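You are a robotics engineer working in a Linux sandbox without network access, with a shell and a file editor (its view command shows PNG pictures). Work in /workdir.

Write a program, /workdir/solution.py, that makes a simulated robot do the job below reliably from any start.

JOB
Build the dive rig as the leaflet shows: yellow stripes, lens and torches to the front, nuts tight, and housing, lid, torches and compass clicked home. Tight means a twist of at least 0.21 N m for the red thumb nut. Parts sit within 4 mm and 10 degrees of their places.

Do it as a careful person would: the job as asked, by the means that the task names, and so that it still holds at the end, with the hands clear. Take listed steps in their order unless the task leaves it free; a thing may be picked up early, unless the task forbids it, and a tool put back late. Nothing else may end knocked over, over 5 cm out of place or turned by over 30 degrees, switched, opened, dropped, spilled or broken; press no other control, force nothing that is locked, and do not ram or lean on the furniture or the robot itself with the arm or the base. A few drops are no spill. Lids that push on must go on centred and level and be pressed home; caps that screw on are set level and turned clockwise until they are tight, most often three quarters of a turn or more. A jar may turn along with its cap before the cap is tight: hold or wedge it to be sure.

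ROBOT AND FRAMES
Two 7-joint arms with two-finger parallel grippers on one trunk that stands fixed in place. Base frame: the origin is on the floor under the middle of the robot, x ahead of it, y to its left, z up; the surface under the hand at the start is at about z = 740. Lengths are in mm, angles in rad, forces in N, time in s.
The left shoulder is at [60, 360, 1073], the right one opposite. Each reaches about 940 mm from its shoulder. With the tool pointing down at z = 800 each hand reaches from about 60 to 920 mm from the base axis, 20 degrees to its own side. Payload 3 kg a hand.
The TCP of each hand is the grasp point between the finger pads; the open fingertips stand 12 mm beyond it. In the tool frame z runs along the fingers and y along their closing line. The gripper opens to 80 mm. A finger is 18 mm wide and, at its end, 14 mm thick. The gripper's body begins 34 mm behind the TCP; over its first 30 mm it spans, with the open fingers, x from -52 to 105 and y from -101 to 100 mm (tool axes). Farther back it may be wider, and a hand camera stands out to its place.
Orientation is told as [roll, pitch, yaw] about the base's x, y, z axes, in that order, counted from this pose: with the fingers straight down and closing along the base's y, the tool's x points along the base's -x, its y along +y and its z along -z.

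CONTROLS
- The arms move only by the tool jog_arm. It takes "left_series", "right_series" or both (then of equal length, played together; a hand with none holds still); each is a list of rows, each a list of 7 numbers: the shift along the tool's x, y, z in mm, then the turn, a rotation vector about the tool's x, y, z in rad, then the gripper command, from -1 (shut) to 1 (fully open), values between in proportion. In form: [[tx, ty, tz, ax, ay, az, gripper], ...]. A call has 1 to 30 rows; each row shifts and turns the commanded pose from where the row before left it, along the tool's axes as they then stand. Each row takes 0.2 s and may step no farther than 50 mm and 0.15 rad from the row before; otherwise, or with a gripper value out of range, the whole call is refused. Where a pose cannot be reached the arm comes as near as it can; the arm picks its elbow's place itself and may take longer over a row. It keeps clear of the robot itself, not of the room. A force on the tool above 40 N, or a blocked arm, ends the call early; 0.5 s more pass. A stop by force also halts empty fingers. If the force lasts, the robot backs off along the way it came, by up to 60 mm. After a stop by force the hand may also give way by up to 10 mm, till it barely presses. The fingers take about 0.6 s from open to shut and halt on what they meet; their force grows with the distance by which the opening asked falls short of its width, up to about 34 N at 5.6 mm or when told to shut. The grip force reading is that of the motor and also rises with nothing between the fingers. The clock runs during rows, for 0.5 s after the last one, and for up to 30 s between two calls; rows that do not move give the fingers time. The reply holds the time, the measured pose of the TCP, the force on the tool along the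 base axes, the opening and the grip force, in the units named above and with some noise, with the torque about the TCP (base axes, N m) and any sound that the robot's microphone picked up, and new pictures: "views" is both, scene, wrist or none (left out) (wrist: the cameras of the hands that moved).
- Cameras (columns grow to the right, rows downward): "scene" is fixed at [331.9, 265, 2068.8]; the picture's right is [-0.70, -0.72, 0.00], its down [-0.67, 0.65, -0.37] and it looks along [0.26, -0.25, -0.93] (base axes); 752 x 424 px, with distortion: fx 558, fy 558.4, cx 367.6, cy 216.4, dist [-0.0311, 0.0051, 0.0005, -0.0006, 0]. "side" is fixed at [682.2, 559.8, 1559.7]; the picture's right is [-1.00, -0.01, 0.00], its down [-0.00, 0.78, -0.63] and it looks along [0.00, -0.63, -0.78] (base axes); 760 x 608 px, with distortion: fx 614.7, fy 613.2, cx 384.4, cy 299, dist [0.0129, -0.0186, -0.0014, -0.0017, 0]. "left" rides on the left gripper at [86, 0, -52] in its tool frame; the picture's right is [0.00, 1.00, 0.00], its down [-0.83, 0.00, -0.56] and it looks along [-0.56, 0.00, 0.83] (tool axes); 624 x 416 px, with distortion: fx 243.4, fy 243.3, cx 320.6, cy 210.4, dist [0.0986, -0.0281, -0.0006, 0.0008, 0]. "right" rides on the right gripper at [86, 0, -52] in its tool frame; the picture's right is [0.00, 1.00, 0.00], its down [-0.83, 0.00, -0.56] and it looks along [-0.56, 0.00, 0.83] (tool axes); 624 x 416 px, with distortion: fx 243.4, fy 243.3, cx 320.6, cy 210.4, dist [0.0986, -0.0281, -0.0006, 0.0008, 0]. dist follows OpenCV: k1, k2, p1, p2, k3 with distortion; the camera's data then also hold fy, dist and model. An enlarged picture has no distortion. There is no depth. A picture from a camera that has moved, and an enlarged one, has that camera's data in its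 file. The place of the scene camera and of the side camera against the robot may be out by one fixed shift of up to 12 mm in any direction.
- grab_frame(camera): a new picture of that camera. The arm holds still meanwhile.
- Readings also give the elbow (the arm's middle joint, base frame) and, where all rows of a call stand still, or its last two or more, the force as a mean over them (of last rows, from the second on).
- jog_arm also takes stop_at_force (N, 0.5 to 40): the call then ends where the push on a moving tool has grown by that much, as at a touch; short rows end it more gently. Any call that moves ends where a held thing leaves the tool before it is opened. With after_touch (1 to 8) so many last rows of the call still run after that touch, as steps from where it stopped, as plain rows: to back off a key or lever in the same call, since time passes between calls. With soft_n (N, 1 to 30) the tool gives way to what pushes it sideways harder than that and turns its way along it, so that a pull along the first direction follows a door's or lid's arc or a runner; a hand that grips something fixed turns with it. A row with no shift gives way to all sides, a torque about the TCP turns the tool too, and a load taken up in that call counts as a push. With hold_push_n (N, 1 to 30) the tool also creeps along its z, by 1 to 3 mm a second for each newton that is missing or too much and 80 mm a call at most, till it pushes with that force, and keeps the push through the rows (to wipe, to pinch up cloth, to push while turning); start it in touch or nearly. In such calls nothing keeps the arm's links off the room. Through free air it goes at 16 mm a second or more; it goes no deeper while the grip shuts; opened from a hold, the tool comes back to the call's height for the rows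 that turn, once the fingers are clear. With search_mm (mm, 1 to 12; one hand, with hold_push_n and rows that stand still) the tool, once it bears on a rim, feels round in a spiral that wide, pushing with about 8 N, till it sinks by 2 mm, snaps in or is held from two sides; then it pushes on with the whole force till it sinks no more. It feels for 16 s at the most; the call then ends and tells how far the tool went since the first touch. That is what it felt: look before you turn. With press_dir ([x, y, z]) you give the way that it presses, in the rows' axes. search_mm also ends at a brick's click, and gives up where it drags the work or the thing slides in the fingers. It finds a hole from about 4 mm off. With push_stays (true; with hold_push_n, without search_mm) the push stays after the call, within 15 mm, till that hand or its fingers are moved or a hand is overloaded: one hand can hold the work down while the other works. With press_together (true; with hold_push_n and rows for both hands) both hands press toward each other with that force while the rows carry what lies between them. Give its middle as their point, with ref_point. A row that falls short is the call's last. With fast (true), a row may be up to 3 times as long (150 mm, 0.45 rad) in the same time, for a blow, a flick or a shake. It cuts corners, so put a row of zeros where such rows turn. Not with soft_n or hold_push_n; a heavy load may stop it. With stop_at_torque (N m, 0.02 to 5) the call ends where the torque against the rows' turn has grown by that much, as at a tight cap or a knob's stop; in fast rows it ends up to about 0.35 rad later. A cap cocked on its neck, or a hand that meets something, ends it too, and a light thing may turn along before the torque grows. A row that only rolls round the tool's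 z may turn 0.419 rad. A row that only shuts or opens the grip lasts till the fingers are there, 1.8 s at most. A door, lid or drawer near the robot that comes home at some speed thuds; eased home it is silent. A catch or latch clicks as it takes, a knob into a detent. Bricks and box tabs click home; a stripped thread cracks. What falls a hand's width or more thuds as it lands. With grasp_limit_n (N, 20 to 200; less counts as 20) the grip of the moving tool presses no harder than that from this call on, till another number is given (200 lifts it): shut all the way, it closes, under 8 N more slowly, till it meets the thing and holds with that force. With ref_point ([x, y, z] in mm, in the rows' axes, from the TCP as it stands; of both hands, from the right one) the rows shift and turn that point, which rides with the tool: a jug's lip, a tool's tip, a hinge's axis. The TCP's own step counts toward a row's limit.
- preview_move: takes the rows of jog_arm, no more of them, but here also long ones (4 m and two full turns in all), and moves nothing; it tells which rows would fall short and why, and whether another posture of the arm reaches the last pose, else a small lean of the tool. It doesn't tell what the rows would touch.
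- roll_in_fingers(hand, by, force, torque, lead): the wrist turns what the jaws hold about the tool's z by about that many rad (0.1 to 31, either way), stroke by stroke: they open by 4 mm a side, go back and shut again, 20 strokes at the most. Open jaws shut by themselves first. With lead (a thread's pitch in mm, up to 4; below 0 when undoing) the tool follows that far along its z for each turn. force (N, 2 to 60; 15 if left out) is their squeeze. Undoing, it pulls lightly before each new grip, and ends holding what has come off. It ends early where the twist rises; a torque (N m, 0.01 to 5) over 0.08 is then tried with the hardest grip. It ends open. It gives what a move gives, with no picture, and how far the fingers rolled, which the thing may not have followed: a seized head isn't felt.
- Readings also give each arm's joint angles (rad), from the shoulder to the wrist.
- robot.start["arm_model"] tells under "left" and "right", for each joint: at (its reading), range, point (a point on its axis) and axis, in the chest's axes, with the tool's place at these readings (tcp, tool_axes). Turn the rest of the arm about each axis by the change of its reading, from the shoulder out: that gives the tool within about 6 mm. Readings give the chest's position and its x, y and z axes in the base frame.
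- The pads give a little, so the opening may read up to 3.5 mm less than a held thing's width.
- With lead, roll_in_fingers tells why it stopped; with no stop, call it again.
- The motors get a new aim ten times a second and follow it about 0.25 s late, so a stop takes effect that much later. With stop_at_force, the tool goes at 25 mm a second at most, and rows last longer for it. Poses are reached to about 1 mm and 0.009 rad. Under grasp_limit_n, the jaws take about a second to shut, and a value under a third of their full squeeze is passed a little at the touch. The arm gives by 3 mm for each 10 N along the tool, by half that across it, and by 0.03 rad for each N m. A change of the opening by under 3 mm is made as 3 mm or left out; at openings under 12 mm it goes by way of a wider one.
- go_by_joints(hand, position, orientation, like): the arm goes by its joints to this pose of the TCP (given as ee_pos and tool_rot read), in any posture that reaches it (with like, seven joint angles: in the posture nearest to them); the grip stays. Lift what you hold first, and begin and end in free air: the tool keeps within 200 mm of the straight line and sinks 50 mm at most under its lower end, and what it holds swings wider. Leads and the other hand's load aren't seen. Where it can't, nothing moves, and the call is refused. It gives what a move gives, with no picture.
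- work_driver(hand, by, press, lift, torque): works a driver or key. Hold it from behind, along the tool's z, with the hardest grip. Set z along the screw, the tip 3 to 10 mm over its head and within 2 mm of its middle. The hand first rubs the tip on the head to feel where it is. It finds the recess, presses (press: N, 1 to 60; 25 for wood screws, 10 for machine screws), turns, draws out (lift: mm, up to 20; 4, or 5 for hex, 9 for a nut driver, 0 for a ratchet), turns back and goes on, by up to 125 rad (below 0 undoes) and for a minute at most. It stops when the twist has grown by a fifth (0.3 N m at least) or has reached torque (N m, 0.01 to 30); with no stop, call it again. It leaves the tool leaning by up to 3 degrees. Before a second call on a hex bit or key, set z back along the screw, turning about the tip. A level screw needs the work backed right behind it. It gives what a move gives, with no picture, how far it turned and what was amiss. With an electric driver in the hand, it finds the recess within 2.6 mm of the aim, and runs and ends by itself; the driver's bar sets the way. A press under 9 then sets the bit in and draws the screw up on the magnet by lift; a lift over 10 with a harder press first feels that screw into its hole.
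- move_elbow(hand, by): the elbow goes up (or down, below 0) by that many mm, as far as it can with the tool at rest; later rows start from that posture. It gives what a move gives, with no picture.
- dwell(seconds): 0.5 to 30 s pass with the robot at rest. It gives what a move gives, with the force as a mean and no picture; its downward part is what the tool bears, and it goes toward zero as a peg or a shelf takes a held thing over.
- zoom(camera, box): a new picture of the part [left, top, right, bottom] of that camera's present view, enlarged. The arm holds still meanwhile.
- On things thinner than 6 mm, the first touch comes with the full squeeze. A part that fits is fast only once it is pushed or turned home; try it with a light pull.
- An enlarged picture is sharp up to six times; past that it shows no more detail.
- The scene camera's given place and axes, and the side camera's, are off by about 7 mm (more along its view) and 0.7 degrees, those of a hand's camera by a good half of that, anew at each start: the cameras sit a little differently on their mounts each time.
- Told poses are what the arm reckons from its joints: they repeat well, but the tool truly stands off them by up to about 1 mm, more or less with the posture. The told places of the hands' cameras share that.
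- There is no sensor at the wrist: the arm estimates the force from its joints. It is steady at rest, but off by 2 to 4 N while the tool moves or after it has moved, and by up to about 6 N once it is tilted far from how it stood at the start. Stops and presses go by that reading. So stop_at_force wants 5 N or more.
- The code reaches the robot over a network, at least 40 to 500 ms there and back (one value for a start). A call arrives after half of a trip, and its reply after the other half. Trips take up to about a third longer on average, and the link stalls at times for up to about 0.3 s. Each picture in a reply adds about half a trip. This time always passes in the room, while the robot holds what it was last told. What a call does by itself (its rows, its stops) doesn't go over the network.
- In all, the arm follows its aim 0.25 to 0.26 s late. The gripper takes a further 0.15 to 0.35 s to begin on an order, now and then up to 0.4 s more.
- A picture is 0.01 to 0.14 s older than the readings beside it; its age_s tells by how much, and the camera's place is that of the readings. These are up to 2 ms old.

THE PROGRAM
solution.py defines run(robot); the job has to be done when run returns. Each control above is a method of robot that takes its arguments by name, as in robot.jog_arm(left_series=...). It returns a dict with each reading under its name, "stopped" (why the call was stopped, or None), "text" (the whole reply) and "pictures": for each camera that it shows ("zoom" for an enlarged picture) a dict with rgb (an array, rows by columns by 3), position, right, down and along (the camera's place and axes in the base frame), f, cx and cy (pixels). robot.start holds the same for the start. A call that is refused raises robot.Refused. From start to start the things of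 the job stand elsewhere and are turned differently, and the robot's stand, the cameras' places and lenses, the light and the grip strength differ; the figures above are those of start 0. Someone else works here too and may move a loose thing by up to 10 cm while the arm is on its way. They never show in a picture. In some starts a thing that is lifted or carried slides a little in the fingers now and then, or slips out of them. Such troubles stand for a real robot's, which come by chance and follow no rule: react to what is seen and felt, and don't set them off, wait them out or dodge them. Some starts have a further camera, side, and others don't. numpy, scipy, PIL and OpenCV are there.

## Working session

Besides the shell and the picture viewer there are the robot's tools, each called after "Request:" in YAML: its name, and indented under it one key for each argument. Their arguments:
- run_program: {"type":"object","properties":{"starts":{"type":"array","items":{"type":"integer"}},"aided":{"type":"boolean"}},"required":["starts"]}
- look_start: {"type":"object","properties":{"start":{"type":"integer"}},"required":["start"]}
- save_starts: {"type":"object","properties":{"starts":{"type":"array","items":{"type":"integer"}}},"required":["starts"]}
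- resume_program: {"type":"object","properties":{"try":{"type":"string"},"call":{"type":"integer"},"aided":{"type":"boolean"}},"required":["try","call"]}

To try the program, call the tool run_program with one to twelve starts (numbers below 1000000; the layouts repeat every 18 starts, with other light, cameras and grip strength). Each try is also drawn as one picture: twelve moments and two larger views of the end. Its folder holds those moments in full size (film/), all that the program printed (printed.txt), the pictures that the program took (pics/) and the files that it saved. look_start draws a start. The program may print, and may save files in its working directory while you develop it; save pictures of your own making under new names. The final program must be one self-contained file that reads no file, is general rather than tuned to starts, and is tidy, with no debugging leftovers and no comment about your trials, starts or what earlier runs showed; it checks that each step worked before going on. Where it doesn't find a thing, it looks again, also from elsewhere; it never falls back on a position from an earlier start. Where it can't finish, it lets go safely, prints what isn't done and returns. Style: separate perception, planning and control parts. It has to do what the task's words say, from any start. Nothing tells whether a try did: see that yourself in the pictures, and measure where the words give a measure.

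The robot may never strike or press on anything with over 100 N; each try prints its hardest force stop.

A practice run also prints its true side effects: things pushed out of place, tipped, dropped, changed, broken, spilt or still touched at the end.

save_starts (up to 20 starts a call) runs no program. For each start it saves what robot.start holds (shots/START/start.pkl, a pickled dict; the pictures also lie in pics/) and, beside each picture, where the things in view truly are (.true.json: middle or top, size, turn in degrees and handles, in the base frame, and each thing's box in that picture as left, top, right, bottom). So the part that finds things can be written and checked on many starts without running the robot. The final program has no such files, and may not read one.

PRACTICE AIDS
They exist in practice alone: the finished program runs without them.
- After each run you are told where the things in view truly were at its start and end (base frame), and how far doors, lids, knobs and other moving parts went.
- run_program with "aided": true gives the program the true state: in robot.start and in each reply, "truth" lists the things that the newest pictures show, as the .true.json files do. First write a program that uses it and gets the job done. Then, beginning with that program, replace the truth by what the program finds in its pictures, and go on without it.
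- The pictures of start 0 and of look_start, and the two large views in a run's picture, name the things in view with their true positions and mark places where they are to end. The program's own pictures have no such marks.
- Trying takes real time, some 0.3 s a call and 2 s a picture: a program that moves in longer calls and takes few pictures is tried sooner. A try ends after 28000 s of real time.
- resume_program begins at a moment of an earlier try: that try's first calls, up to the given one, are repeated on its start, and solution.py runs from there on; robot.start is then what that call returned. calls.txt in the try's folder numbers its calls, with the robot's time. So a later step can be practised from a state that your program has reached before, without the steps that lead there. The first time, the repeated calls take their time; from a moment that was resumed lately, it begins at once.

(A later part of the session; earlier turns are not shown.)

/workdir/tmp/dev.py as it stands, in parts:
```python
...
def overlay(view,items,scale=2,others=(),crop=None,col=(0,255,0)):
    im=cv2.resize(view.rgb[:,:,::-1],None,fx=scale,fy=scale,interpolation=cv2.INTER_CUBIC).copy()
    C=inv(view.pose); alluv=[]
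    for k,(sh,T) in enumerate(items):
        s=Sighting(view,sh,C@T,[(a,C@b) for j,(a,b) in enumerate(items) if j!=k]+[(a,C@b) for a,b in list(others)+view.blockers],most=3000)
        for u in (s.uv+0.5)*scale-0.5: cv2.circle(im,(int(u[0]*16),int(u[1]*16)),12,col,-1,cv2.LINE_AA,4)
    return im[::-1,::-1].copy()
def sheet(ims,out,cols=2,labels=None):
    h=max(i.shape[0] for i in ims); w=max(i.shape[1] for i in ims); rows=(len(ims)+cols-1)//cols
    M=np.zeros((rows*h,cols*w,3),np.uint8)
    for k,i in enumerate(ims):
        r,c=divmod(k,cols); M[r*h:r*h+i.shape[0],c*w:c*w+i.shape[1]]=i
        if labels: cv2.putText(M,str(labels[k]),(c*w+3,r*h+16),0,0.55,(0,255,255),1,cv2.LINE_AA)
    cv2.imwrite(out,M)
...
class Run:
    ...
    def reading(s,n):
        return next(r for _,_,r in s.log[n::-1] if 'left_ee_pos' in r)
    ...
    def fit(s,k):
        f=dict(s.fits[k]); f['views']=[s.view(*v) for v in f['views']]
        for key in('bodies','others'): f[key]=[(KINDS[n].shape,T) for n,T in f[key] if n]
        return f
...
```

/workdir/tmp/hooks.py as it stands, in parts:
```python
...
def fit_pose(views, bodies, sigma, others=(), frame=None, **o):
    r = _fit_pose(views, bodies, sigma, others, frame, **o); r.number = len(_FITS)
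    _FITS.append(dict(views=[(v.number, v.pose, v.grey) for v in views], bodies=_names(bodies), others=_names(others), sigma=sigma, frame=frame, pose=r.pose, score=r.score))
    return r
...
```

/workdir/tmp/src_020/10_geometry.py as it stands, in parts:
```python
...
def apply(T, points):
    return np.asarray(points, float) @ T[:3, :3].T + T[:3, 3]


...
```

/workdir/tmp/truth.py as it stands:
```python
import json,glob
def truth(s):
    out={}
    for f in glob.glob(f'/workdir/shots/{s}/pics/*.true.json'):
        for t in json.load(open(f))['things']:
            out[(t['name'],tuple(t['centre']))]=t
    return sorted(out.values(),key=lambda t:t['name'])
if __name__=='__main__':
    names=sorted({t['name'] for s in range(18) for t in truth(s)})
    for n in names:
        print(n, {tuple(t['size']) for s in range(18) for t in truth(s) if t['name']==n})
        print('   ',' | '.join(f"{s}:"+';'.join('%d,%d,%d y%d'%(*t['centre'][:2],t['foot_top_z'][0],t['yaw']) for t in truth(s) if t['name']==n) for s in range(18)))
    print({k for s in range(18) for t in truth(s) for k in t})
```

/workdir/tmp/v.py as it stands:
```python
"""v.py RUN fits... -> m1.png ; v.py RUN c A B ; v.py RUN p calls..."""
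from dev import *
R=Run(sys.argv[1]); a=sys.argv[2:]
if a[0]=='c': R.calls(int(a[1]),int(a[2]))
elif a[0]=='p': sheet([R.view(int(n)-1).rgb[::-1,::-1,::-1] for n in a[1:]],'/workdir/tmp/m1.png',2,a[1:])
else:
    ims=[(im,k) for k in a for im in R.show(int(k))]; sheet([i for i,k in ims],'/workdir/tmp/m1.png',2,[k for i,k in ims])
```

```bash
cd /workdir/tmp; cat dev.py; cat hooks.py; python v.py 021_start1 15 236
```

```text
import glob,pickle,sys,json,os
def load(upto='99'):
    g={'__name__':'lib'}
    import types; m=types.ModuleType('lib'); sys.modules['lib']=m
    for f in sorted(glob.glob('/workdir/src/*.py')):
        if os.path.basename(f)[:2]<=upto: exec(compile(open(f).read(),f,'exec'),m.__dict__)
    return m
lib=load()
lib.TRACE=lib.CHECKPOINT=lambda *a:None
from lib import *
def overlay(view,items,scale=2,others=(),crop=None,col=(0,255,0)):
    im=cv2.resize(view.rgb[:,:,::-1],None,fx=scale,fy=scale,interpolation=cv2.INTER_CUBIC).copy()
    C=inv(view.pose); alluv=[]
    for k,(sh,T) in enumerate(items):
        s=Sighting(view,sh,C@T,[(a,C@b) for j,(a,b) in enumerate(items) if j!=k]+[(a,C@b) for a,b in list(others)+view.blockers],most=3000)
        for u in (s.uv+0.5)*scale-0.5: cv2.circle(im,(int(u[0]*16),int(u[1]*16)),12,col,-1,cv2.LINE_AA,4)
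    return im[::-1,::-1].copy()
def sheet(ims,out,cols=2,labels=None):
    h=max(i.shape[0] for i in ims); w=max(i.shape[1] for i in ims); rows=(len(ims)+cols-1)//cols
    M=np.zeros((rows*h,cols*w,3),np.uint8)
    for k,i in enumerate(ims):
        r,c=divmod(k,cols); M[r*h:r*h+i.shape[0],c*w:c*w+i.shape[1]]=i
        if labels: cv2.putText(M,str(labels[k]),(c*w+3,r*h+16),0,0.55,(0,255,255),1,cv2.LINE_AA)
    cv2.imwrite(out,M)
def ring_report(views,shape,T,others=(),reach=12,width=3.0,minn=25):
    """fit each ring's radius, height, and (x,y) offsets, core"""
    acc={}
    for v in views:
        C=inv(v.pose); s=Sighting(v,shape,C@T,[(a,C@b) for a,b in others],most=6000)
        if len(s.uv)<3: continue
        s.scan(reach); tag=shape.tag[s.index]
        for key in {tuple(t) for t in tag}:
            m=(tag==key).all(1); sol=shape.solids[key[0]]; Rm=sol.at[:3,:3]
            t=shape.tangent[s.index[m]]; out=np.cross(t,Rm[:,2])
            if key[1]<0: out=unit(shape.left[s.index[m]]+shape.right[s.index[m]])
            ol=out@Rm; P=s.points[m]
            dirs=[out,np.tile(Rm[:,2],(m.sum(),1)),np.sign(ol[:,:1])*(abs(ol[:,:1])>.05)*Rm[:,0],np.sign(ol[:,1:2])*(abs(ol[:,1:2])>.05)*Rm[:,1],np.tile(Rm[:,0],(m.sum(),1)),np.tile(Rm[:,1],(m.sum(),1))]
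            J=np.column_stack([((v.pixels(apply(C@T,P+.01*d))-s.uv[m])*s.across[m]).sum(1)/.01 for d in dirs])
            acc.setdefault(key,[]).append((J,s.steps[m],s.strength[m]))
    for key in sorted(acc):
        J,st,w0=(np.concatenate(c) for c in zip(*acc[key])); sol=shape.solids[key[0]]
        if len(J)<minn: continue
        rect=max(sol.core)>0
        sg=np.array([1e-3 if rect else 1,1,1 if rect else 1e-3,1 if rect else 1e-3,1,1]); x=np.zeros(6)
        for wd in [width]*6+[width*.6]*5+[1.2]*5+[.8]*6:
            off=st-(J@x)[:,None]; w=w0*np.exp(-.5*(off/wd)**2); tt=w.sum(1); o=(w*off).sum(1)/(tt+1e-9); ww=tt/(tt+.15)
            H=J.T@(J*ww[:,None])+np.diag(3/sg**2); x=x+np.linalg.solve(H,J.T@(ww*o)-3*x/sg**2)
        pr=sol.profile[key[1]] if key[1]>=0 else (0,0)
        size='half %.2f %.2f'%(sol.core[0]+pr[0]+x[2],sol.core[1]+pr[0]+x[3]) if rect else 'r %.2f'%(pr[0]+x[0])
        print('  solid %d ring %2d %-14s -> %s z %.2f off %.2f %.2f  n=%d agree %.2f'%(*key,tuple(pr),size,pr[1]+x[1],x[4],x[5],len(J),ww.mean()/.85))
from truth import truth
def meas(r,h): return pose(*r[h+'_ee_pos'],*r[h+'_tool_rot'][::-1])@TOOL_DOWN
@lru_cache(None)
def run8():
    S,C,B=pickle.load(open('/workdir/tmp/ba.pkl','rb')); out={}
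    for n,h,p,r in pickle.load(open('/workdir/runs/008_start0/log.pkl','rb')):
        if h+'_ee_pos' not in r: continue
        v=View(p,meas(r,h)@CAMERA_MOUNT@twist(C['010_start0',h][:6]),np.array({'left':[185,187,178.],'right':[135,140,138.]}[h])); v.hand=h; v.name=n; out.setdefault(n.rsplit('_',1)[0],[]).append(v)
    return out
def crop(view,items,size=310,margin=1.15,draw=True,centre=None,half=None,gamma=.7):
    sh,T=items[0]; C=inv(view.pose)
    uv=view.pixels(apply(C@T,sh.edge)); uv=uv[view.inside(uv)]
    c=(uv.min(0)+uv.max(0))/2; h=(uv.max(0)-uv.min(0)).max()/2*margin; k=size/2/h
    M=np.array([[-k,0,size/2+k*c[0]],[0,-k,size/2+k*c[1]]]); im=cv2.warpAffine((255*(view.rgb[:,:,::-1]/255.)**gamma).astype(np.uint8),M,(size,size),flags=cv2.INTER_CUBIC)
    if draw:
      for j,(sh,T) in enumerate(items):
        s=Sighting(view,sh,C@T,[(a,C@b) for i,(a,b) in enumerate(items) if i!=j]+[(a,C@b) for a,b in view.blockers],most=3000)
        for u in s.uv@M[:,:2].T+M[:,2]: cv2.circle(im,(int(u[0]*16),int(u[1]*16)),12,(0,255,0),-1,cv2.LINE_AA,4)
    return im
def survey_views(s):
    S,C,B=pickle.load(open('/workdir/tmp/ba.pkl','rb')); d='010_start0' if s==0 else f'011_start{s}'; out={}
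    L=pickle.load(open(f'/workdir/runs/{d}/log.pkl','rb')); grey={}
    for n,h,p,r in L:
        if n[:4]=='wide': grey.setdefault(h,[]).append(p['rgb'][20:110,200:420].reshape(-1,3))
    for n,h,p,r in L:
        if n[:4] in('wide','zoom'):
            v=View(p,meas(r,h)@CAMERA_MOUNT@twist(C[d,h][:6]),np.median(np.concatenate(grey[h]),axis=0)); v.hand=h; v.tool=meas(r,h); out[n,h]=v
    return out
def ortho(v,z,x0,x1,y0,y1,k=1.0):
    X,Y=np.meshgrid(np.arange(x1,x0,-1/k),np.arange(y1,y0,-1/k),indexing='ij'); uv=v.project(np.stack([X,Y,X*0+z],-1)).astype(np.float32)
    im=cv2.remap(v.rgb[:,:,::-1].copy(),uv[...,0],uv[...,1],cv2.INTER_CUBIC)
    for x in range(int(np.ceil(x0/50))*50,x1,50): cv2.line(im,(0,int((x1-x)*k)),(6,int((x1-x)*k)),(0,255,255)); cv2.putText(im,str(x),(8,int((x1-x)*k)+4),0,.35,(0,255,255))
    for y in range(int(np.ceil(y0/50))*50,y1,50): cv2.line(im,(int((y1-y)*k),0),(int((y1-y)*k),6),(0,255,255)); cv2.putText(im,str(y),(int((y1-y)*k)-10,16),0,.35,(0,255,255))
    return im
KEY={'rig base':'base','trim weight':'weight','hand grip':'grip','rig camera':'camera','filter':'filter','top bar':'bar','float':'float','rig housing':'housing','housing lid':'lid','thumb nut':'nut','torch':'torch'}
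def true_poses(s):
    out=[]
    for t in truth(s):
        k=[v for n,v in KEY.items() if n in t['name']][0]; T=pose(*t['centre'][:2],t['foot_top_z'][0],np.radians(t['yaw']))
        out.append((k,T@pose(y=4.5) if k=='housing' else T))
    return out
def with_fingers(V):
    for v in V.values(): v.blockers=[(finger_shape(80),v.tool)]
    return V
class Run:
    def __init__(s,name):
        s.dir=glob.glob(f'/workdir/runs/{name}*')[0]; s.start,s.log,s.fits=pickle.load(open(s.dir+'/log.pkl','rb'))
    def reading(s,n):
        return next(r for _,_,r in s.log[n::-1] if 'left_ee_pos' in r)
    def view(s,n,place=None,grey=None):
        name,k,r=s.log[n]; p=dict(next(iter(r['pictures'].values()))); p['rgb']=cv2.imdecode(p['rgb'],1); h=k['camera']; rd=s.reading(n)
        v=View(p,place if place is not None else meas(rd,h)@CAMERA_MOUNT,grey); v.tool=meas(rd,h); v.blockers=[(finger_shape(round(rd[h+'_width'])),v.tool)]; return v
    def fit(s,k):
        f=dict(s.fits[k]); f['views']=[s.view(*v) for v in f['views']]
        for key in('bodies','others'): f[key]=[(KINDS[n].shape,T) for n,T in f[key] if n]
        return f
    def show(s,k,scale=1):
        f=s.fit(k); M=f['pose']@inv(f['bodies'][0][1])
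        return [overlay(v,[(a,M@T) for a,T in f['bodies']],scale,f['others']) for v in f['views']]
    def calls(s,a,b,h=None):
        for n in range(a-1,min(b,len(s.log))):
            name,k,r=s.log[n]
            if 'left_ee_pos' not in r: continue
            hh=h or k.get('hand') or ('left' if 'left_series' in k else 'right'); rows=np.array(k.get(hh+'_series',[[0]*7]))
            print(n+1,name[:4],hh[0],len(rows),rows[:,:3].sum(0).round(1),k.get('stop_at_force',''),'t',r['t'],r[hh+'_ee_pos'],r[hh+'_tool_rot'],'F',r[hh+'_ft_force'],'M',r[hh+'_wrist_torque'],'w',r[hh+'_width'],'STOP' if r['stopped'] else '')


# ---- development hooks ----
import pickle, time, traceback, os
np.set_printoptions(precision=3, suppress=True, linewidth=200)
_LOG = []; _OUT = []; _T0 = time.process_time()
def _fmt(a):
    if isinstance(a, Fit):
        p = '' if a.pose is None else ' @%.1f,%.1f,%.1f y%.1f l%.2f' % (*a.pose[:3, 3], np.degrees(heading(a.pose)), lean(a.pose))
        return '#%d ' % getattr(a, 'number', -1) + 'e%.2f c%.2f n%d in%.1f x=%s%s' % (a.edges, a.colours, a.count, a.in_picture, ','.join('%.3g' % round(v, 3 if abs(v) < .095 else 2) for v in a.x), p)
    return '%.2f' % a if isinstance(a, float) else str(a)
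def TRACE(*a):
    _OUT.append('[%d] ' % len(_LOG) + ' '.join(map(_fmt, a)))
_KNOWN = ('t:', 'left_', 'right_', 'chest ', 'left joints', 'right joints')
class _Rec:
    def __init__(s, robot): s._r = robot; s.start = robot.start; s.Refused = robot.Refused
    def __getattr__(s, name):
        def call(**k):
            r = getattr(s._r, name)(**k)
            _LOG.append((name, k, dict(r)))
            if name not in ('zoom', 'grab_frame'):
                extra = [l for l in r['text'].split('\n') if l.strip() and not l.startswith(_KNOWN + ('stops so far', 'stopped in'))]
                if extra or r['stopped']: TRACE('   !', name, r.get('t'), (r['stopped'] or '')[:110], '|', ' / '.join(extra)[:330])
            return r
        return call
_FITS = []
_view_init, _fit_pose = View.__init__, fit_pose
def _vi(self, *a, **k): _view_init(self, *a, **k); self.number = len(_LOG) - 1
View.__init__ = _vi
def _names(bodies): return [(next((n for n, k in KINDS.items() if k.__dict__.get('shape') is s), None), T) for s, T in bodies]
def fit_pose(views, bodies, sigma, others=(), frame=None, **o):
    r = _fit_pose(views, bodies, sigma, others, frame, **o); r.number = len(_FITS)
    _FITS.append(dict(views=[(v.number, v.pose, v.grey) for v in views], bodies=_names(bodies), others=_names(others), sigma=sigma, frame=frame, pose=r.pose, score=r.score))
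    return r
def _state(b):
    return dict(fix=[(t.kind.name, t.pose) for t in b.scene.fixtures], things=[(t.kind.name, t.pose, t.mounted) for t in b.scene.things],
                arms=[(a.mount, a.grey, a.asked) for a in b.arms], loads=[(b.scene.things.index(a.load), a.in_hand, a.held_width) if a.load in b.scene.things else None for a in b.arms], done={STEPS.index(k): b.scene.things.index(v) for k, v in b.done.items()}, clicked=[STEPS.index(k) for k in b.clicked], lost=[(t.kind.name, t.pose) for t in b.scene.lost], start=_START[0], calls=len(_LOG) + _OFFSET[0])
def _restore(b, st):
    b.scene.fixtures = [Thing(KINDS[n], T) for n, T in st['fix']]; b.scene.things = [Thing(KINDS[n], T, m) for n, T, m in st['things']]
    for a, (m, g, k) in zip(b.arms, st['arms']): a.mount, a.grey, a.asked = m, g, k
    for a, l in zip(b.arms, st.get('loads', ())):
        if l: a.load, a.in_hand, a.held_width = b.scene.things[l[0]], l[1], l[2]
    b.done = {STEPS[k]: (min(b.scene.named(STEPS[k].part, True), key=lambda t: gap_between(t.pose, b.seat(STEPS[k]))) if v is True else b.scene.things[v]) for k, v in st['done'].items()}
    b.clicked = {STEPS[k] for k in st.get('clicked', [k for k in st['done'] if STEPS[k].clicks])}; b.scene.lost = [Thing(KINDS[n], T) for n, T in st.get('lost', ())]
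_STATES = {}; _START = []; _OFFSET = [0]
def CHECKPOINT(b, name):
    name = name or 'T%d' % len(_LOG); _STATES[name] = _state(b); TRACE('=====', name, 't=%s' % b.link.reading['t'], 'cpu %.0f' % (time.process_time() - _T0))
    if name == STOP: raise SystemExit
def run(robot):
    robot = _Rec(robot); st = pickle.loads(RESUME) if RESUME else None
    if st: robot.start = {**st['start'], **robot.start}; _OFFSET[0] = st['calls']
    _START.append({k: v for k, v in robot.start.items() if k not in ('pictures', 'truth')})
    try:
        b = Builder(robot)
        if st:
            _restore(b, st)
            for a in b.arms: b.persist(b.empty_hand, a)
        try: b.build()
        except Trouble as e: _OUT.append('GAVE UP %s' % e); print(_OUT[-1])
        b.withdraw(); print('not done', b.not_done())
    except SystemExit: pass
    except Trouble as e: _OUT.append('GAVE UP %s' % e); print(_OUT[-1])
    except BaseException: _OUT.append(traceback.format_exc()[-1200:]); print(_OUT[-1][-200:])
    finally:
        open('trace.txt', 'w').write('\n'.join(_OUT) + '\n'); pickle.dump(_STATES, open('states.pkl', 'wb'))
        for n, k, r in _LOG:
            for p in r['pictures'].values(): p['rgb'] = cv2.imencode('.jpg', np.asarray(p['rgb']), [1, 97])[1]
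        pickle.dump((_START[0], _LOG, _FITS), open('log.pkl', 'wb')); print('calls', len(_LOG), 't', b.link.reading['t'], 'cpu %.0f' % (time.process_time() - _T0))
```

View /workdir/tmp/m1.png

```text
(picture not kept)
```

```bash
cd /workdir/tmp; cat > t34.py <<'E'
from dev import *
np.set_printoptions(precision=3,suppress=True,linewidth=200)
R=Run('021_start1')
for k in (15,21,91,103,158,177,236):
    f=R.fit(k); T=f['pose']; sh=f['bodies'][0][0]
    print(k,'guess',apply(f['bodies'][0][1],sh.middle).round(1),f['bodies'][0][1][2,:3].round(2),'sigma',f['sigma'])
    for i in range(3):
        r=fit_pose(f['views'],[(sh,T)],f['sigma'],f['others']); T=r.pose
        print('   ',round(r.edges,2),round(r.colours,2),r.x,apply(T,sh.middle).round(1),T[2,:3].round(2),apply(T,sh.edge)[:,2].min().round(1))
sheet([overlay(v,[(sh,T)],1,f['others']) for v in f['views']],'m1.png')
E
python t34.py; grep -n "levers" -A8 ../src/20_shapes.py | head -40; cat ../src/30_view.py
```

```text
15 guess [561.8  83.8 763.8] [0.96 0.29 0.03] sigma [1.5   1.5   1.5   0.049 0.064 0.061]
    0.63 0.86 [-2.629 -2.233  0.37  -0.008  0.066  0.124] [557.9  83.1 754.6] [ 0.99 -0.07  0.14] 739.6
    0.63 0.86 [-0.038 -0.007  0.002  0.     0.002  0.001] [557.9  83.1 754.6] [ 0.99 -0.07  0.15] 739.6
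    0.63 0.86 [-0.002  0.     0.    -0.     0.    -0.   ] [557.9  83.1 754.6] [ 0.99 -0.07  0.15] 739.6
21 guess [562.   84.4 762.5] [0.94 0.29 0.16] sigma [1.5   1.5   1.5   0.049 0.064 0.061]
    0.61 0.86 [-1.748 -2.165 -0.173 -0.02   0.001  0.111] [557.8  83.3 754.6] [ 0.99 -0.07  0.14] 739.5
    0.61 0.86 [-0.034 -0.011  0.001  0.     0.001  0.001] [557.8  83.3 754.5] [ 0.99 -0.07  0.14] 739.5
    0.61 0.86 [-0.004  0.001  0.001 -0.    -0.    -0.   ] [557.8  83.3 754.5] [ 0.99 -0.07  0.14] 739.5
91 guess [561.3  83.5 765.2] [ 0.95  0.29 -0.11] sigma [1.5   1.5   1.5   0.049 0.064 0.061]
    0.54 0.84 [-2.917 -2.133  0.657  0.016  0.011  0.134] [557.9  83.2 758.8] [ 0.98 -0.07 -0.17] 739.8
    0.54 0.85 [-0.127 -0.001 -0.015  0.001  0.009  0.001] [557.9  83.2 758.7] [ 0.98 -0.07 -0.16] 739.8
    0.54 0.85 [-0.008  0.001  0.003 -0.     0.    -0.   ] [557.9  83.2 758.7] [ 0.98 -0.07 -0.16] 739.8
103 guess [561.5  83.1 762.2] [0.96 0.26 0.1 ] sigma [1.5   1.5   1.5   0.049 0.064 0.061]
    0.6 0.86 [-2.555 -0.853  0.449  0.009  0.069  0.067] [557.5  83.  754.6] [ 0.98 -0.07  0.16] 739.9
    0.6 0.86 [-0.05  -0.003 -0.     0.     0.003  0.001] [557.5  83.  754.6] [ 0.98 -0.07  0.16] 739.9
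    0.6 0.86 [ 0.009 -0.     0.    -0.    -0.001 -0.   ] [557.5  83.  754.6] [ 0.98 -0.07  0.16] 739.9
158 guess [561.9  83.8 764.5] [ 0.96  0.27 -0.07] sigma [1.5   1.5   1.5   0.049 0.064 0.061]
    0.6 0.86 [-5.297 -1.614  0.841  0.012  0.198  0.102] [557.9  83.2 754.5] [ 0.98 -0.07  0.17] 740.0
    0.6 0.85 [-0.115 -0.004  0.002 -0.     0.008  0.   ] [557.9  83.2 754.4] [ 0.98 -0.07  0.18] 739.7
    0.6 0.85 [-0.004  0.001  0.     0.     0.    -0.   ] [557.9  83.2 754.4] [ 0.98 -0.07  0.18] 739.7
177 guess [548.7 104.2 761. ] [-0.99  0.09 -0.06] sigma [1.5   1.5   1.5   0.049 0.064 0.061]
    0.42 0.79 [ 0.23  -0.014 -0.008 -0.001 -0.013 -0.001] [545.3 105.8 757.3] [-0.99 -0.07 -0.08] 739.4
    0.42 0.8 [ 0.136 -0.006  0.006 -0.    -0.01  -0.   ] [545.3 105.8 757.2] [-1.   -0.07 -0.07] 739.4
    0.42 0.8 [-0.066  0.004 -0.004  0.     0.005  0.   ] [545.3 105.8 757.3] [-0.99 -0.07 -0.08] 739.4
236 guess [560.7  83.5 766.2] [ 0.94  0.27 -0.2 ] sigma [1.5   1.5   1.5   0.049 0.064 0.061]
    0.55 0.82 [-0.481 -0.225  0.154  0.003  0.021  0.01 ] [558.   83.3 758.7] [ 0.98 -0.07 -0.18] 739.4
    0.55 0.82 [-0.183 -0.01   0.015 -0.     0.011  0.   ] [558.   83.3 758.5] [ 0.98 -0.07 -0.17] 739.4
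    0.55 0.82 [-0.049 -0.007  0.009 -0.     0.002  0.   ] [558.   83.3 758.5] [ 0.98 -0.07 -0.17] 739.4
72:        self.levers = np.array([norm(np.delete(self.edge - self.middle, k, 1), axis=1).max() for k in range(3)])
73-        self.skin = np.concatenate([self.edge, self.surface])
74-        self.shell = np.concatenate([self.edge[self.crease], self.surface])
75-        self._drop_covered_surface()
76-
77-    @staticmethod
78-    def _sweep(number, solid, spacing, edges, surface, triangles):
79-        profile = [tuple(map(float, p)) for p in solid.profile]
80-        inner = -min(solid.core)
# ----------------------------------------------------------------------------
# Perception: pictures
# ----------------------------------------------------------------------------

# Hue (degrees), its tolerance, and the least saturation of the coloured parts.
HUES = {BLUE: (217, 13, 0.42), YELLOW: (46, 9, 0.42), RED: (1, 8, 0.42),
        ORANGE: (21, 7, 0.45), TEAL: (185, 13, 0.32)}


def ramp(value, zero, one):
    return np.clip((value - zero) / (one - zero), 0, 1)


class View:
    """A picture, with the place and lens of its camera."""

    def __init__(self, picture, place=None, grey=None):
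        self.rgb = np.asarray(picture["rgb"])
        self.pose = place
        self.focal = np.array([picture["f"], picture.get("fy", picture["f"])], float)
        self.centre = np.array([picture["cx"], picture["cy"]], float)
        self.grey = np.percentile(self.rgb[::4, ::4], 70, axis=(0, 1)) if grey is None else grey
        self.size = np.array(self.rgb.shape[1::-1])
        self.blockers = []
        if picture.get("dist") is not None:
            K = np.array([[self.focal[0], 0, self.centre[0]],
                          [0, self.focal[1], self.centre[1]], [0, 0, 1]])
            self.rgb = cv2.undistort(self.rgb, K, np.array(picture["dist"], float))

    def pixels(self, local):
        """Where points, given in the camera's frame, show in the picture."""
        return local[..., :2] / np.maximum(local[..., 2:], 1.0) * self.focal + self.centre

    def project(self, points):
        return self.pixels(apply(inv(self.pose), points))

    def inside(self, uv, margin=3):
        return ((uv > margin) & (uv < self.size - 1 - margin)).all(axis=-1)

    def on_plane(self, uv, z):
        """The points at height z that show at these pixels."""
        rays = np.c_[(uv - self.centre) / self.focal, np.ones(len(uv))] @ self.pose[:3, :3].T
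        reach = (z - self.pose[2, 3]) / np.minimum(rays[:, 2], -1e-3)
        return self.pose[:3, 3] + rays * reach[:, None]

    @cached_property
    def balanced(self):
        """The picture, smoothed and scaled so that the table top is grey 1."""
        return cv2.GaussianBlur(self.rgb.astype(np.float32), (0, 0), 0.7) / self.grey.astype(np.float32)

    @cached_property
    def tone(self):
        """Brightness on a scale on which dark and light edges count alike."""
        return np.sqrt(self.balanced + np.float32(0.04))

    @cached_property
    def colours(self):
        """For each pixel and each of COLOURS, how well they match (0 to 1)."""
        hue, sat, value = cv2.split(cv2.cvtColor(self.balanced, cv2.COLOR_RGB2HSV))
        out = np.ones(hue.shape + (len(COLOURS),), np.float32)
        for colour, (middle, width, least) in HUES.items():
            off = np.abs((hue - middle + 180) % 360 - 180)
            out[..., colour] = (ramp(off, 1.5 * width, width) * ramp(sat, least - 0.15, least)
                                * ramp(value * sat, 0.04, 0.09))
        dull = ramp(value * sat, 0.36, 0.24)
        out[..., BLACK] = ramp(value, 0.65, 0.48) * ramp(value * sat, 0.15, 0.09)
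        out[..., WHITE] = dull * ramp(value, 0.5, 0.75)
        out[..., STEEL] = out[..., CLEAR] = dull * ramp(value, 0.25, 0.45)
        warm = ramp(np.abs(hue - 42), 25, 15)
        out[..., BEIGE] = warm * ramp(sat, 0.06, 0.1) * ramp(sat, 0.4, 0.3) * ramp(value, 0.3, 0.5)
        return out

    @cached_property
    def edginess(self):
        """For each pixel, how near it is to an edge (0 to 1)."""
        slope = norm(np.gradient(self.tone, axis=(0, 1)), axis=(0, 3))
        crest = slope - cv2.GaussianBlur(slope, (0, 0), 2.5)
        far = cv2.distanceTransform((crest < 0.004).astype(np.uint8), cv2.DIST_L2, 3)
        return 1 / (1 + (far / (self.focal[0] / 200)) ** 2)

    def lookup(self, image, uv, *layer):
        col = np.clip(np.rint(uv[..., 0]).astype(int), 0, self.size[0] - 1)
        row = np.clip(np.rint(uv[..., 1]).astype(int), 0, self.size[1] - 1)
        return image[(row, col, *layer)]

    def match(self, uv, colour):
        """How well the pixels at uv match the colours that are expected there."""
        return self.lookup(self.colours, uv, colour)

    def covered(self, things, colour=ANY, margin=2):
        """A mask of the pixels that the hand, or these (shape, pose) pairs with this colour, cover."""
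        mask = np.zeros(self.rgb.shape[:2], np.uint8)
        for shape, T in list(things) + self.blockers:
            chosen = shape.paint != CLEAR if colour == ANY else np.isin(shape.paint, (ANY, colour))
            faces = apply(inv(self.pose) @ T, shape.triangles[chosen])
            corners = self.pixels(faces[faces[..., 2].min(axis=1) > 5])
            for face in np.rint(corners[self.inside(corners, -150).any(axis=1)]).astype(np.int32):
                cv2.fillConvexPoly(mask, face, 1)
        return cv2.dilate(mask, np.ones((2 * margin + 1,) * 2, np.uint8)) > 0


def hidden(points, blockers, slack=1.5):
    """Which points (camera frame) lie behind one of the (shape, pose, glass) blockers."""
    out = np.zeros(len(points), bool)
    if not len(points):
        return out
    depth = np.maximum(points[:, 2], 1.0)
    uv = points[:, :2] / depth[:, None]
    low, high = uv.min(axis=0), uv.max(axis=0)
    for shape, T, see_through in blockers:
        middle = apply(T, shape.middle)
        if middle[2] - shape.radius > depth.max() or middle[2] + shape.radius < 0:
            continue
        eye = inv(T)[:3, 3]
        front = np.einsum("ij,ij->i", shape.facing, eye - shape.triangles[:, 0]) > 0
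        faces = apply(T, shape.triangles[front & ((shape.paint != CLEAR) | (not see_through))])
        faces = faces[faces[..., 2].max(axis=1) > 5]
        flat = faces[..., :2] / np.maximum(faces[..., 2:], 1.0)
        behind = faces[..., 2:].min(axis=1) < 1
        lo, hi = np.where(behind, -np.inf, flat.min(axis=1)), np.where(behind, np.inf, flat.max(axis=1))
        near = ((hi > low) & (lo < high)).all(axis=1)
        faces, lo, hi = faces[near], lo[near], hi[near]
        i, k = np.nonzero((uv[:, :1] > lo[:, 0]) & (uv[:, :1] < hi[:, 0])
                          & (uv[:, 1:] > lo[:, 1]) & (uv[:, 1:] < hi[:, 1]))
        sides = np.cross(faces[:, [1, 2, 0]], faces[:, [2, 0, 1]])
        sides /= np.einsum("ij,ij->i", sides[:, 0], faces[:, 0])[:, None, None] + 1e-18
        weights = np.einsum("ijk,ik->ij", sides[k], points[i])
        out[i[(weights > 0).all(axis=1) & (weights.sum(axis=1) * (1 - slack / depth[i]) > 1)]] = True
    return out


def thinned(indices, most):
    if len(indices) <= most:
        return indices
    return indices[np.linspace(0, len(indices) - 1, most).astype(int)]


class Sighting:
    """The edges and surface of a shape that a view should show at a pose.

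    The pose leads from the shape to the camera; blockers are (shape, pose)
    pairs, likewise in the camera's frame.
    """

    def __init__(self, view, shape, T, blockers=(), most=700):
        self.view, self.shape, self.T = view, shape, T
        self.blockers = [(shape, T, False)] + [(s, P, True) for s, P in blockers]
        self.eye = inv(T)[:3, 3]
        ray = self.eye - shape.edge
        left = np.einsum("ij,ij->i", shape.left, ray) > 0
        right = np.einsum("ij,ij->i", shape.right, ray) > 0
        chosen = np.flatnonzero((left != right) | (left & shape.crease))
        chosen = thinned(chosen, 3 * most)
        self.in_picture = float(view.inside(view.pixels(apply(T, shape.edge[chosen]))).mean())
        chosen = self._seen(shape.edge, chosen, most)
        self.index, self.points = chosen, shape.edge[chosen]
        self.uv = view.pixels(apply(T, self.points))
        ahead = view.pixels(apply(T, self.points + 0.1 * shape.tangent[chosen]))
        self.along = unit(ahead - self.uv)
        self.across = np.c_[self.along[:, 1], -self.along[:, 0]]
        facing = np.c_[left[chosen], right[chosen]]
        self.sides = np.where(facing, shape.edge_colours[chosen], ANY)
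        self.rim = facing[:, 0] != facing[:, 1]

    def _seen(self, points, chosen, most):
        local = apply(self.T, points[chosen])
        chosen = thinned(chosen[self.view.inside(self.view.pixels(local)) & (local[:, 2] > 10)], most)
        return chosen[~hidden(apply(self.T, points[chosen]), self.blockers)]

    def colour_matches(self):
        """For each colour that should show: how well it does, and at how many points."""
        shape, out = self.shape, []
        square = np.einsum("ij,ij->i", shape.normal, unit(self.eye - shape.surface)) > 0.25
        groups = [thinned(np.flatnonzero(square & (shape.colour == colour)), 120)
                  for colour in np.unique(shape.colour)]
        if groups:
            chosen = self._seen(shape.surface, np.concatenate(groups), 1000)
            colours = shape.colour[chosen]
            match = self.view.match(self.view.pixels(apply(self.T, shape.surface[chosen])), colours)
            out = [(match[colours == c].mean(), (colours == c).sum()) for c in np.unique(colours)]
        return np.array(out).reshape(-1, 2)

    def scan(self, reach):
        """Look across each edge, reach pixels to either side, for edges in the picture.

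        Leaves the steps at which they were found and their strength.
        """
        steps = np.arange(-reach - 2, reach + 3, dtype=np.float32)
        line = self.uv[:, None] + steps[None, :, None] * self.across[:, None]
        rows = []
        for side in (-2.0, -1.0, 0.0, 1.0, 2.0):
            at = (line + side * self.along[:, None]).astype(np.float32)
            rows.append(cv2.remap(self.view.tone, at[..., 0], at[..., 1], cv2.INTER_LINEAR,
                                  borderMode=cv2.BORDER_REPLICATE))
        mean = sum(rows) / 5
        slope = norm(mean[:, 2:] - mean[:, :-2], axis=2) / 2
        askew = norm(rows[3] - rows[1], axis=2)[:, 2:-2] / 2
        before, here, after = slope[:, :-2], slope[:, 1:-1], slope[:, 2:]
        peak = (here >= before) & (here > after)
        strength = peak * ramp(here, 0.004, 0.02) * ramp(here / (askew + 0.004), 1.0, 2.5)
        line = line[:, 2:-2]
        for side, sign in ((0, 2.0), (1, -2.0)):
            probe = line + sign * self.across[:, None]
            strength *= 0.3 + 0.7 * self.view.match(probe, self.sides[:, side, None])
        self.strength = strength * self.view.inside(line)
        self.steps = steps[2:-2] + 0.5 * peak * (before - after) / (before - 2 * here + after - 1e-9)
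        self.reach = reach

    def nearest(self, shift, width):
        """The picture's edge near each shifted model edge, and how sure it is."""
        off = self.steps - shift[:, None]
        weight = self.strength * np.exp(-0.5 * (off / width) ** 2)
        total = weight.sum(axis=1)
        return (weight * off).sum(axis=1) / (total + 1e-9), total / (total + 0.15)

    def shifts(self, T):
        """How far each edge moves across itself when the pose becomes T."""
        return np.einsum("ij,ij->i", self.view.pixels(apply(T, self.points)) - self.uv, self.across)
```

```bash
cd /workdir/tmp; python v.py 021_start1 c 27 37 | cut -c1-170; python - <<'E'
from dev import *
np.set_printoptions(precision=3,suppress=True,linewidth=200)
R=Run('021_start1')
for n in (4,31,32,33,34,62,63):
    r=R.reading(n); print(n+1,r['right_ee_pos'],r['right_joint angles'],r['right_elbow'])
E
cat t31.py t19.py
```

```text
27 jog_ r 13 [  33.3 -407.9  -57.5]  t 1098.6 [421.0, -399.9, 1062.3] [-0.002, -0.002, 0.005] F [1.5, 0.7, 0.0] M [0.09, 0.37, 0.27] w 80.2 
28 jog_ l 9 [-192.8 -162.6   37.8]  t 1101.4 [608.6, 238.1, 1000.5] [0.005, 0.246, 0.007] F [1.0, -0.1, -1.4] M [0.07, 0.22, 0.04] w 80.2 
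30 jog_ l 7 [167.6   8.8  42.9]  t 1109.2 [435.3, 247.3, 999.9] [-0.004, 0.251, -0.004] F [0.9, 1.0, 0.0] M [-0.04, 0.13, 0.04] w 80.2 
32 jog_ l 7 [ 24.4 152.5 -57.3]  t 1116.2 [419.9, 400.2, 1060.3] [0.002, 0.002, -0.003] F [0.1, 0.8, 0.3] M [-0.08, 0.06, 0.12] w 80.2 
33 jog_ r 15 [-327.6  370.7   24.6]  t 1120.2 [734.1, -41.4, 1000.2] [-0.002, 0.239, 0.0] F [0.8, 0.3, -2.1] M [0.15, 0.32, 0.29] w 80.2 
34 jog_ r 3 [-9.5 12.9 -2.2]  t 1121.2 [733.1, -41.5, 1001.0] [-0.002, 0.241, 0.0] F [1.1, 1.7, -0.1] M [0.03, 0.16, 0.26] w 80.2 
35 jog_ r 14 [ 317.4 -358.5  -17.3]  t 1125.0 [418.9, -399.3, 1060.2] [-0.002, 0.0, 0.0] F [1.1, -0.3, 0.5] M [0.26, 0.28, 0.12] w 80.2 
36 jog_ l 12 [-150.9 -354.2   42.8]  t 1128.3 [566.6, 45.5, 1001.1] [0.0, 0.251, 0.003] F [-0.6, 0.7, -0.5] M [-0.11, 0.06, 0.03] w 80.2 
5 [419.9, -399.7, 1060.1] [0.215, -0.597, -0.305, 2.649, -0.195, 1.075, 0.054] [-45.0, -408.0, 1379.1]
32 [421.4, -399.9, 1062.6] [0.262, -0.604, -0.346, 2.641, -0.223, 1.086, 0.072] [-44.2, -417.0, 1377.1]
33 [734.1, -41.4, 1000.2] [0.438, 1.1, -0.082, 0.485, 0.166, 1.778, 0.408] [352.0, -231.1, 1142.9]
34 [733.1, -41.5, 1001.0] [0.436, 1.091, -0.079, 0.499, 0.162, 1.775, 0.408] [351.1, -230.9, 1146.0]
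35 [418.9, -399.3, 1060.2] [0.124, -0.586, -0.218, 2.653, -0.138, 1.068, 0.009] [-45.0, -390.8, 1381.0]
63 [720.9, -14.3, 1001.1] [0.433, 1.07, 0.056, 0.539, 0.058, 1.747, 0.473] [346.0, -223.1, 1153.1]
64 [721.2, -14.2, 1001.4] [0.433, 1.091, 0.063, 0.501, 0.052, 1.766, 0.475] [347.1, -222.0, 1146.0]
from t19 import *
F=pickle.load(open('fallen.pkl','rb'))
def stage(s,name,second=True):
    sc=scene_of(s); base=sc.named('base')[0]
    if name=='base': return sc,base,Goals(sc.bench[None],sc.bench[None],0,.63)
    base.pose=sc.bench; base.mounted=True
    last=[k for k,st in enumerate(STEPS) if st.part==name][-1 if second else 0]
    for k,step in enumerate(STEPS):
        goal=sc.named(step.carrier,True)[0].pose@step.seat; t=sc.named(step.part)[0]
        if k==last: return sc,t,step.goals(goal)
        t.pose=goal; t.mounted=True
def solve(sc,t,goals):
    out=[]
    for k in range(5):
        p=Planner(sc,arms,t).route(goals); out.append(show('',p))
        if not p: return False,out
        if any(gap_between(p.place.rest,g)<1 for g in goals.poses): return True,out
        t.pose=p.place.rest
    return False,out
LIES={'grip':[pose(pitch=pi/2)],'float':[pose(pitch=pi/2)],'torch':[F['6.11'][1],F['8.9'][1],pose(roll=-pi/2)],'filter':[pose(roll=pi/2)],'nut':[pose(pitch=pi/2),pose(pitch=pi)],'compass':[pose(pitch=pi/2)@pose(yaw=1),pose(pitch=pi)],
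 'lid':[pose(pitch=pi),pose(roll=pi/2)],'camera':[pose(roll=pi/2),pose(roll=-pi/2),pose(pitch=pi),pose(pitch=pi/2)],'housing':[pose(roll=pi/2),pose(roll=-pi/2),pose(pitch=pi),pose(pitch=pi/2)],'weight':[pose(pitch=pi/2),pose(pitch=.3)],'bar':[pose(roll=pi/2),pose(roll=pi-.98)]}
if __name__=='__main__':
  rng=np.random.default_rng(int(os.environ.get('SEED',0)))
  for name in sys.argv[1:] or LIES:
    for k,L in enumerate(LIES[name]):
        sc,t,goals=stage(0,name); side=1 if name in('grip','filter','lid','camera','housing','weight') else -1
        t.pose=Planner(sc,arms,t).standing(pose(yaw=rng.uniform(0,2*pi))@L,sc.bench[0,3]+(0 if name!='bar' else -30),side*(270 if name!='bar' else 330))
        t0=time.time(); ok,out=solve(sc,t,goals); print(name,k,ok,'%.0fs'%(time.time()-t0),'|'.join(out),flush=True)
from dev import *
import time,types
st=pickle.load(open('/workdir/shots/0/start.pkl','rb'))
chest=np.eye(4); chest[:3,:3]=np.array(st['chest axes']).T; chest[:3,3]=st['chest position']
arms=[types.SimpleNamespace(side=h,linkage=Linkage(st['arm_model'][h],chest)) for h in ('left','right')]
def scene_of(s):
    F,Tn=pickle.load(open(f'/workdir/tmp/scene{s}.pkl','rb')); sc=Scene(); sc.fixtures=[Thing(KINDS[n],T) for n,T in F]
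    sc.things=[Thing(KINDS[n],T) for n,T in Tn if n in('compass','bar')]
    sc.things+=[Thing(KINDS[n],T) for n,T in true_poses(s) if n!='bar' or not sc.named('bar')]
    return sc
def scene_run(run,name):
    S=pickle.load(open(glob.glob(f'/workdir/runs/{run}')[0]+'/states.pkl','rb'))[name]; sc=Scene()
    sc.fixtures=[Thing(KINDS[n],T) for n,T in S['fix']]; sc.things=[Thing(KINDS[n],T,m) for n,T,m in S['things']]; return sc
def sp(T): return np.sign(T[2,0])*tilt(T)
def show(name,p,goals=None):
    if not p: return name[:4]+' NONE'
    a=p.thing.pose@p.pick.turn@p.grasp.tool; b=p.place.goal@p.grasp.tool
    return '%s %s c%.1f w%.0f %.2f>%.2f'%(name[:4],p.arm.side[0],p.cost,p.grasp.width,sp(a),sp(b))+(' d%.0f'%p.place.drop if p.place.drop else '')+(' g%.2f'%lean(p.place.goal@inv(p.place.rest)) if lean(p.place.goal@inv(p.place.rest))>.01 else '')+(' T' if p.place.rest[2,3]<741 or abs(p.place.rest[1,3])>200 else '')
if __name__=='__main__':
  for s in sys.argv[1:]:
    sc=scene_of(int(s)) if s.isdigit() else scene_run(s,'base'); t0=time.time(); base=sc.named('base')[0]; out=[]
    goal=sc.bench; p=Planner(sc,arms,base).route(Goals(goal[None],goal[None],0,.63)); out.append(show('base',p)); base.pose=goal; base.mounted=True
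    for step in STEPS:
        goal=sc.named(step.carrier,True)[0].pose@step.seat
        g=step.goals(goal); p=next_transfer(sc,arms,sc.named(step.part),g)
        while p and not g.has(p.place.rest): out.append(show(p.thing.kind.name,p)); p.thing.pose=p.place.rest; p=next_transfer(sc,arms,sc.named(step.part),g)
        t=p.thing if p else sc.named(step.part)[0]; out.append(show(step.part,p)); t.pose=goal; t.mounted=True
    print(s,'%.0fs'%(time.time()-t0),' | '.join(out))
```

```bash
cd /workdir; cat tmp/ed.py; cat src/22_hand.py src/10_geometry.py; cat tmp/build.py
```

```text
def sub(f,a,b):
    f='/workdir/src/'+f; s=open(f).read(); assert s.count(a)==1,(f,s.count(a),a); open(f,'w').write(s.replace(a,b))
def between(f,a,b,new):
    """replace from a up to (not including) b; b=None: to the end"""
    f='/workdir/src/'+f; s=open(f).read(); assert s.count(a)==1,(f,s.count(a),a); i=s.index(a); j=len(s) if b is None else s.index(b,i+1); open(f,'w').write(s[:i]+new+s[j:])


# The hand, in the tool frame.

CAMERA_MOUNT = pose(86.4, 0, -52, yaw=pi / 2, roll=-0.5975)

# Edges of the pad and of the link of one finger, with y from the pad's face.
FINGER_EDGES = np.array([
    [[8.64, 1.57, 10.30], [8.74, 8.37, 10.36]], [[9.49, 9.35, 8.54], [9.60, 9.35, -4.76]],
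    [[7.85, 7.93, -5.84], [-6.15, 7.91, -5.87]], [[-7.88, 7.42, -5.49], [-7.77, 0.93, -5.37]],
    [[-8.24, 0.17, -4.47], [-8.46, 0.16, 0.18]], [[9.74, 16.33, -7.01], [11.12, 27.14, -25.54]],
    [[9.84, 8.91, -7.50], [10.80, 16.09, -19.86]], [[-8.28, 8.72, -7.16], [-9.02, 14.29, -16.92]]])
PAD_EDGES = 5


def finger_wire(opening):
    lines = []
    for number, (a, b) in enumerate(FINGER_EDGES + [0, opening / 2, 0]):
        colour = BLACK if number < PAD_EDGES else ANY
        lines += [(a, b, colour), (b * [1, -1, 1], a * [1, -1, 1], colour)]
    return Wire(lines, [1.0, 0.0, -1.0])


def finger_solids(opening):
    """Pad, link and carrier of both fingers."""
    solids = []
    for side in (pose(), pose(yaw=pi)):
        face = side @ pose(y=opening / 2)
        solids += [slab(ANY, (18.4, 14.6), (-4.8, 12), at=face @ pose(y=7.1)),
                   slab(ANY, (19, 8), (-26, 1), at=face @ pose(y=11.7, z=-3.5, roll=0.535)),
                   slab(ANY, (20, 16), (-36, -21), at=face @ pose(y=23))]
    return solids


@lru_cache(maxsize=None)
def finger_shape(opening):
    return Shape(finger_solids(opening), spacing=20)


# Palm, its thick middle, plug, camera, the camera's bracket, flange and wrist.
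HAND_SOLIDS = [
    slab(ANY, (40, 203), (-100, -34), 8), slab(ANY, (64, 130), (-110, -62), 25),
    slab(ANY, (34, 38), (-82, -42), at=pose(-35)), slab(ANY, (35, 28), (-72, -34), at=pose(87.5)),
    slab(ANY, (70, 28), (-110, -58), at=pose(50)), slab(ANY, (96, 96), (-170, -110), 48),
    slab(ANY, (120, 120), (-280, -170), 60)]


@lru_cache(maxsize=None)
def hand_points():
    return np.concatenate([Shape(HAND_SOLIDS[:5], 3.2).shell, Shape(HAND_SOLIDS[5:], 5.0).shell])


@lru_cache(maxsize=None)
def finger_points(opening):
    return Shape(finger_solids(opening), 2.0).shell


@lru_cache(maxsize=None)
def hand_corners():
    """The points of the hand that stand out farthest ahead and sideways, each with a fourth number 1."""
    points = np.concatenate([hand_points(), finger_points(12)])
    ways = [[np.cos(a), np.sin(a), z] for a in np.arange(16) * pi / 8 for z in (-0.5, 0, 0.5, 1, 2, 4)]
    corners = points[np.unique((points @ np.transpose(ways)).argmax(axis=0))]
    return np.c_[corners, np.ones(len(corners))]


def distance_to(solids, points):
    """The least distance from points to solids of upright walls."""
    least = np.inf
    for solid in solids:
        radius, z = np.array(solid.profile, float).T
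        local = apply(inv(solid.at), points)
        out = box_distance(local[:, :2], 0, np.array(solid.core)) - radius.max()
        least = min(least, box_distance(np.c_[out, local[:, 2]], [-1e3, z.mean()], [1e3, np.ptp(z) / 2]).min())
    return least
# ----------------------------------------------------------------------------
# Geometry: poses are 4 x 4 matrices, lengths are mm
# ----------------------------------------------------------------------------

UP = np.array([0.0, 0.0, 1.0])
TOOL_DOWN = np.diag([-1.0, 1.0, -1.0, 1.0])


def pose(x=0.0, y=0.0, z=0.0, yaw=0.0, pitch=0.0, roll=0.0):
    T = np.eye(4)
    T[:3, :3] = Rotation.from_euler("xyz", [roll, pitch, yaw]).as_matrix()
    T[:3, 3] = x, y, z
    return T


def twist(step):
    """The pose for a shift (first three numbers) and a rotation vector."""
    T = np.eye(4)
    T[:3, :3] = cv2.Rodrigues(np.array(step[3:6], float))[0]
    T[:3, 3] = step[:3]
    return T


def apply(T, points):
    return np.asarray(points, float) @ T[:3, :3].T + T[:3, 3]


def shifted(T, by):
    out = T.copy()
    out[:3, 3] += by
    return out


def raised(T, by):
    return shifted(T, by * UP)


def placed(T, position):
    out = T.copy()
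    out[:3, 3] = position
    return out


def nudged(T, step):
    """T shifted, and turned about its own origin, along the outer axes."""
    return placed(twist(step) @ T, T[:3, 3] + step[:3])


def turn_between(A, B):
    """The rotation vector, in the outer axes, that turns A into B."""
    return Rotation.from_matrix(B[:3, :3] @ A[:3, :3].T).as_rotvec()


def blend(A, B, share):
    return nudged(A, share * np.r_[B[:3, 3] - A[:3, 3], turn_between(A, B)])


def gap_between(A, B):
    return float(norm(A[:3, 3] - B[:3, 3]))


def heading(T):
    return float(np.arctan2(T[1, 0], T[0, 0]))


def lean(T):
    return float(np.arccos(np.clip(T[2, 2], -1, 1)))


def wrap(angle):
    return (angle + pi) % (2 * pi) - pi


def unit(v):
    return v / np.maximum(norm(v, axis=-1, keepdims=True), 1e-9)


def box_distance(points, centre, half):
    """Signed distance from points to an upright box."""
    d = np.abs(points - centre) - half
    return norm(np.maximum(d, 0), axis=-1) + np.minimum(d.max(axis=-1), 0)
"""python tmp/build.py [stop=NAME] [resume=RUN:NAME] | final"""
import glob,sys,pickle,re
src=''.join(open(f).read() for f in sorted(glob.glob('/workdir/src/*.py')))
o=dict(a.split('=') for a in sys.argv[1:] if '=' in a)
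if 'final' in sys.argv:
    src=re.sub(r'(?m)^ *(TRACE|CHECKPOINT)\(.*\n','',src)
else:
    st=None
    if 'resume' in o:
        d,n=o['resume'].split(':'); s=pickle.load(open(f'/workdir/runs/{d}/states.pkl','rb'))[n]; st=pickle.dumps(s); print('resume at call',s['calls'])
    src+=open('/workdir/tmp/hooks.py').read()+(open('/workdir/tmp/'+o['extra']).read() if 'extra' in o else '')+f'STOP={o.get("stop")!r}\nRESUME={st!r}\n'
compile(src,'solution.py','exec'); open('/workdir/solution.py','w').write(src)
```

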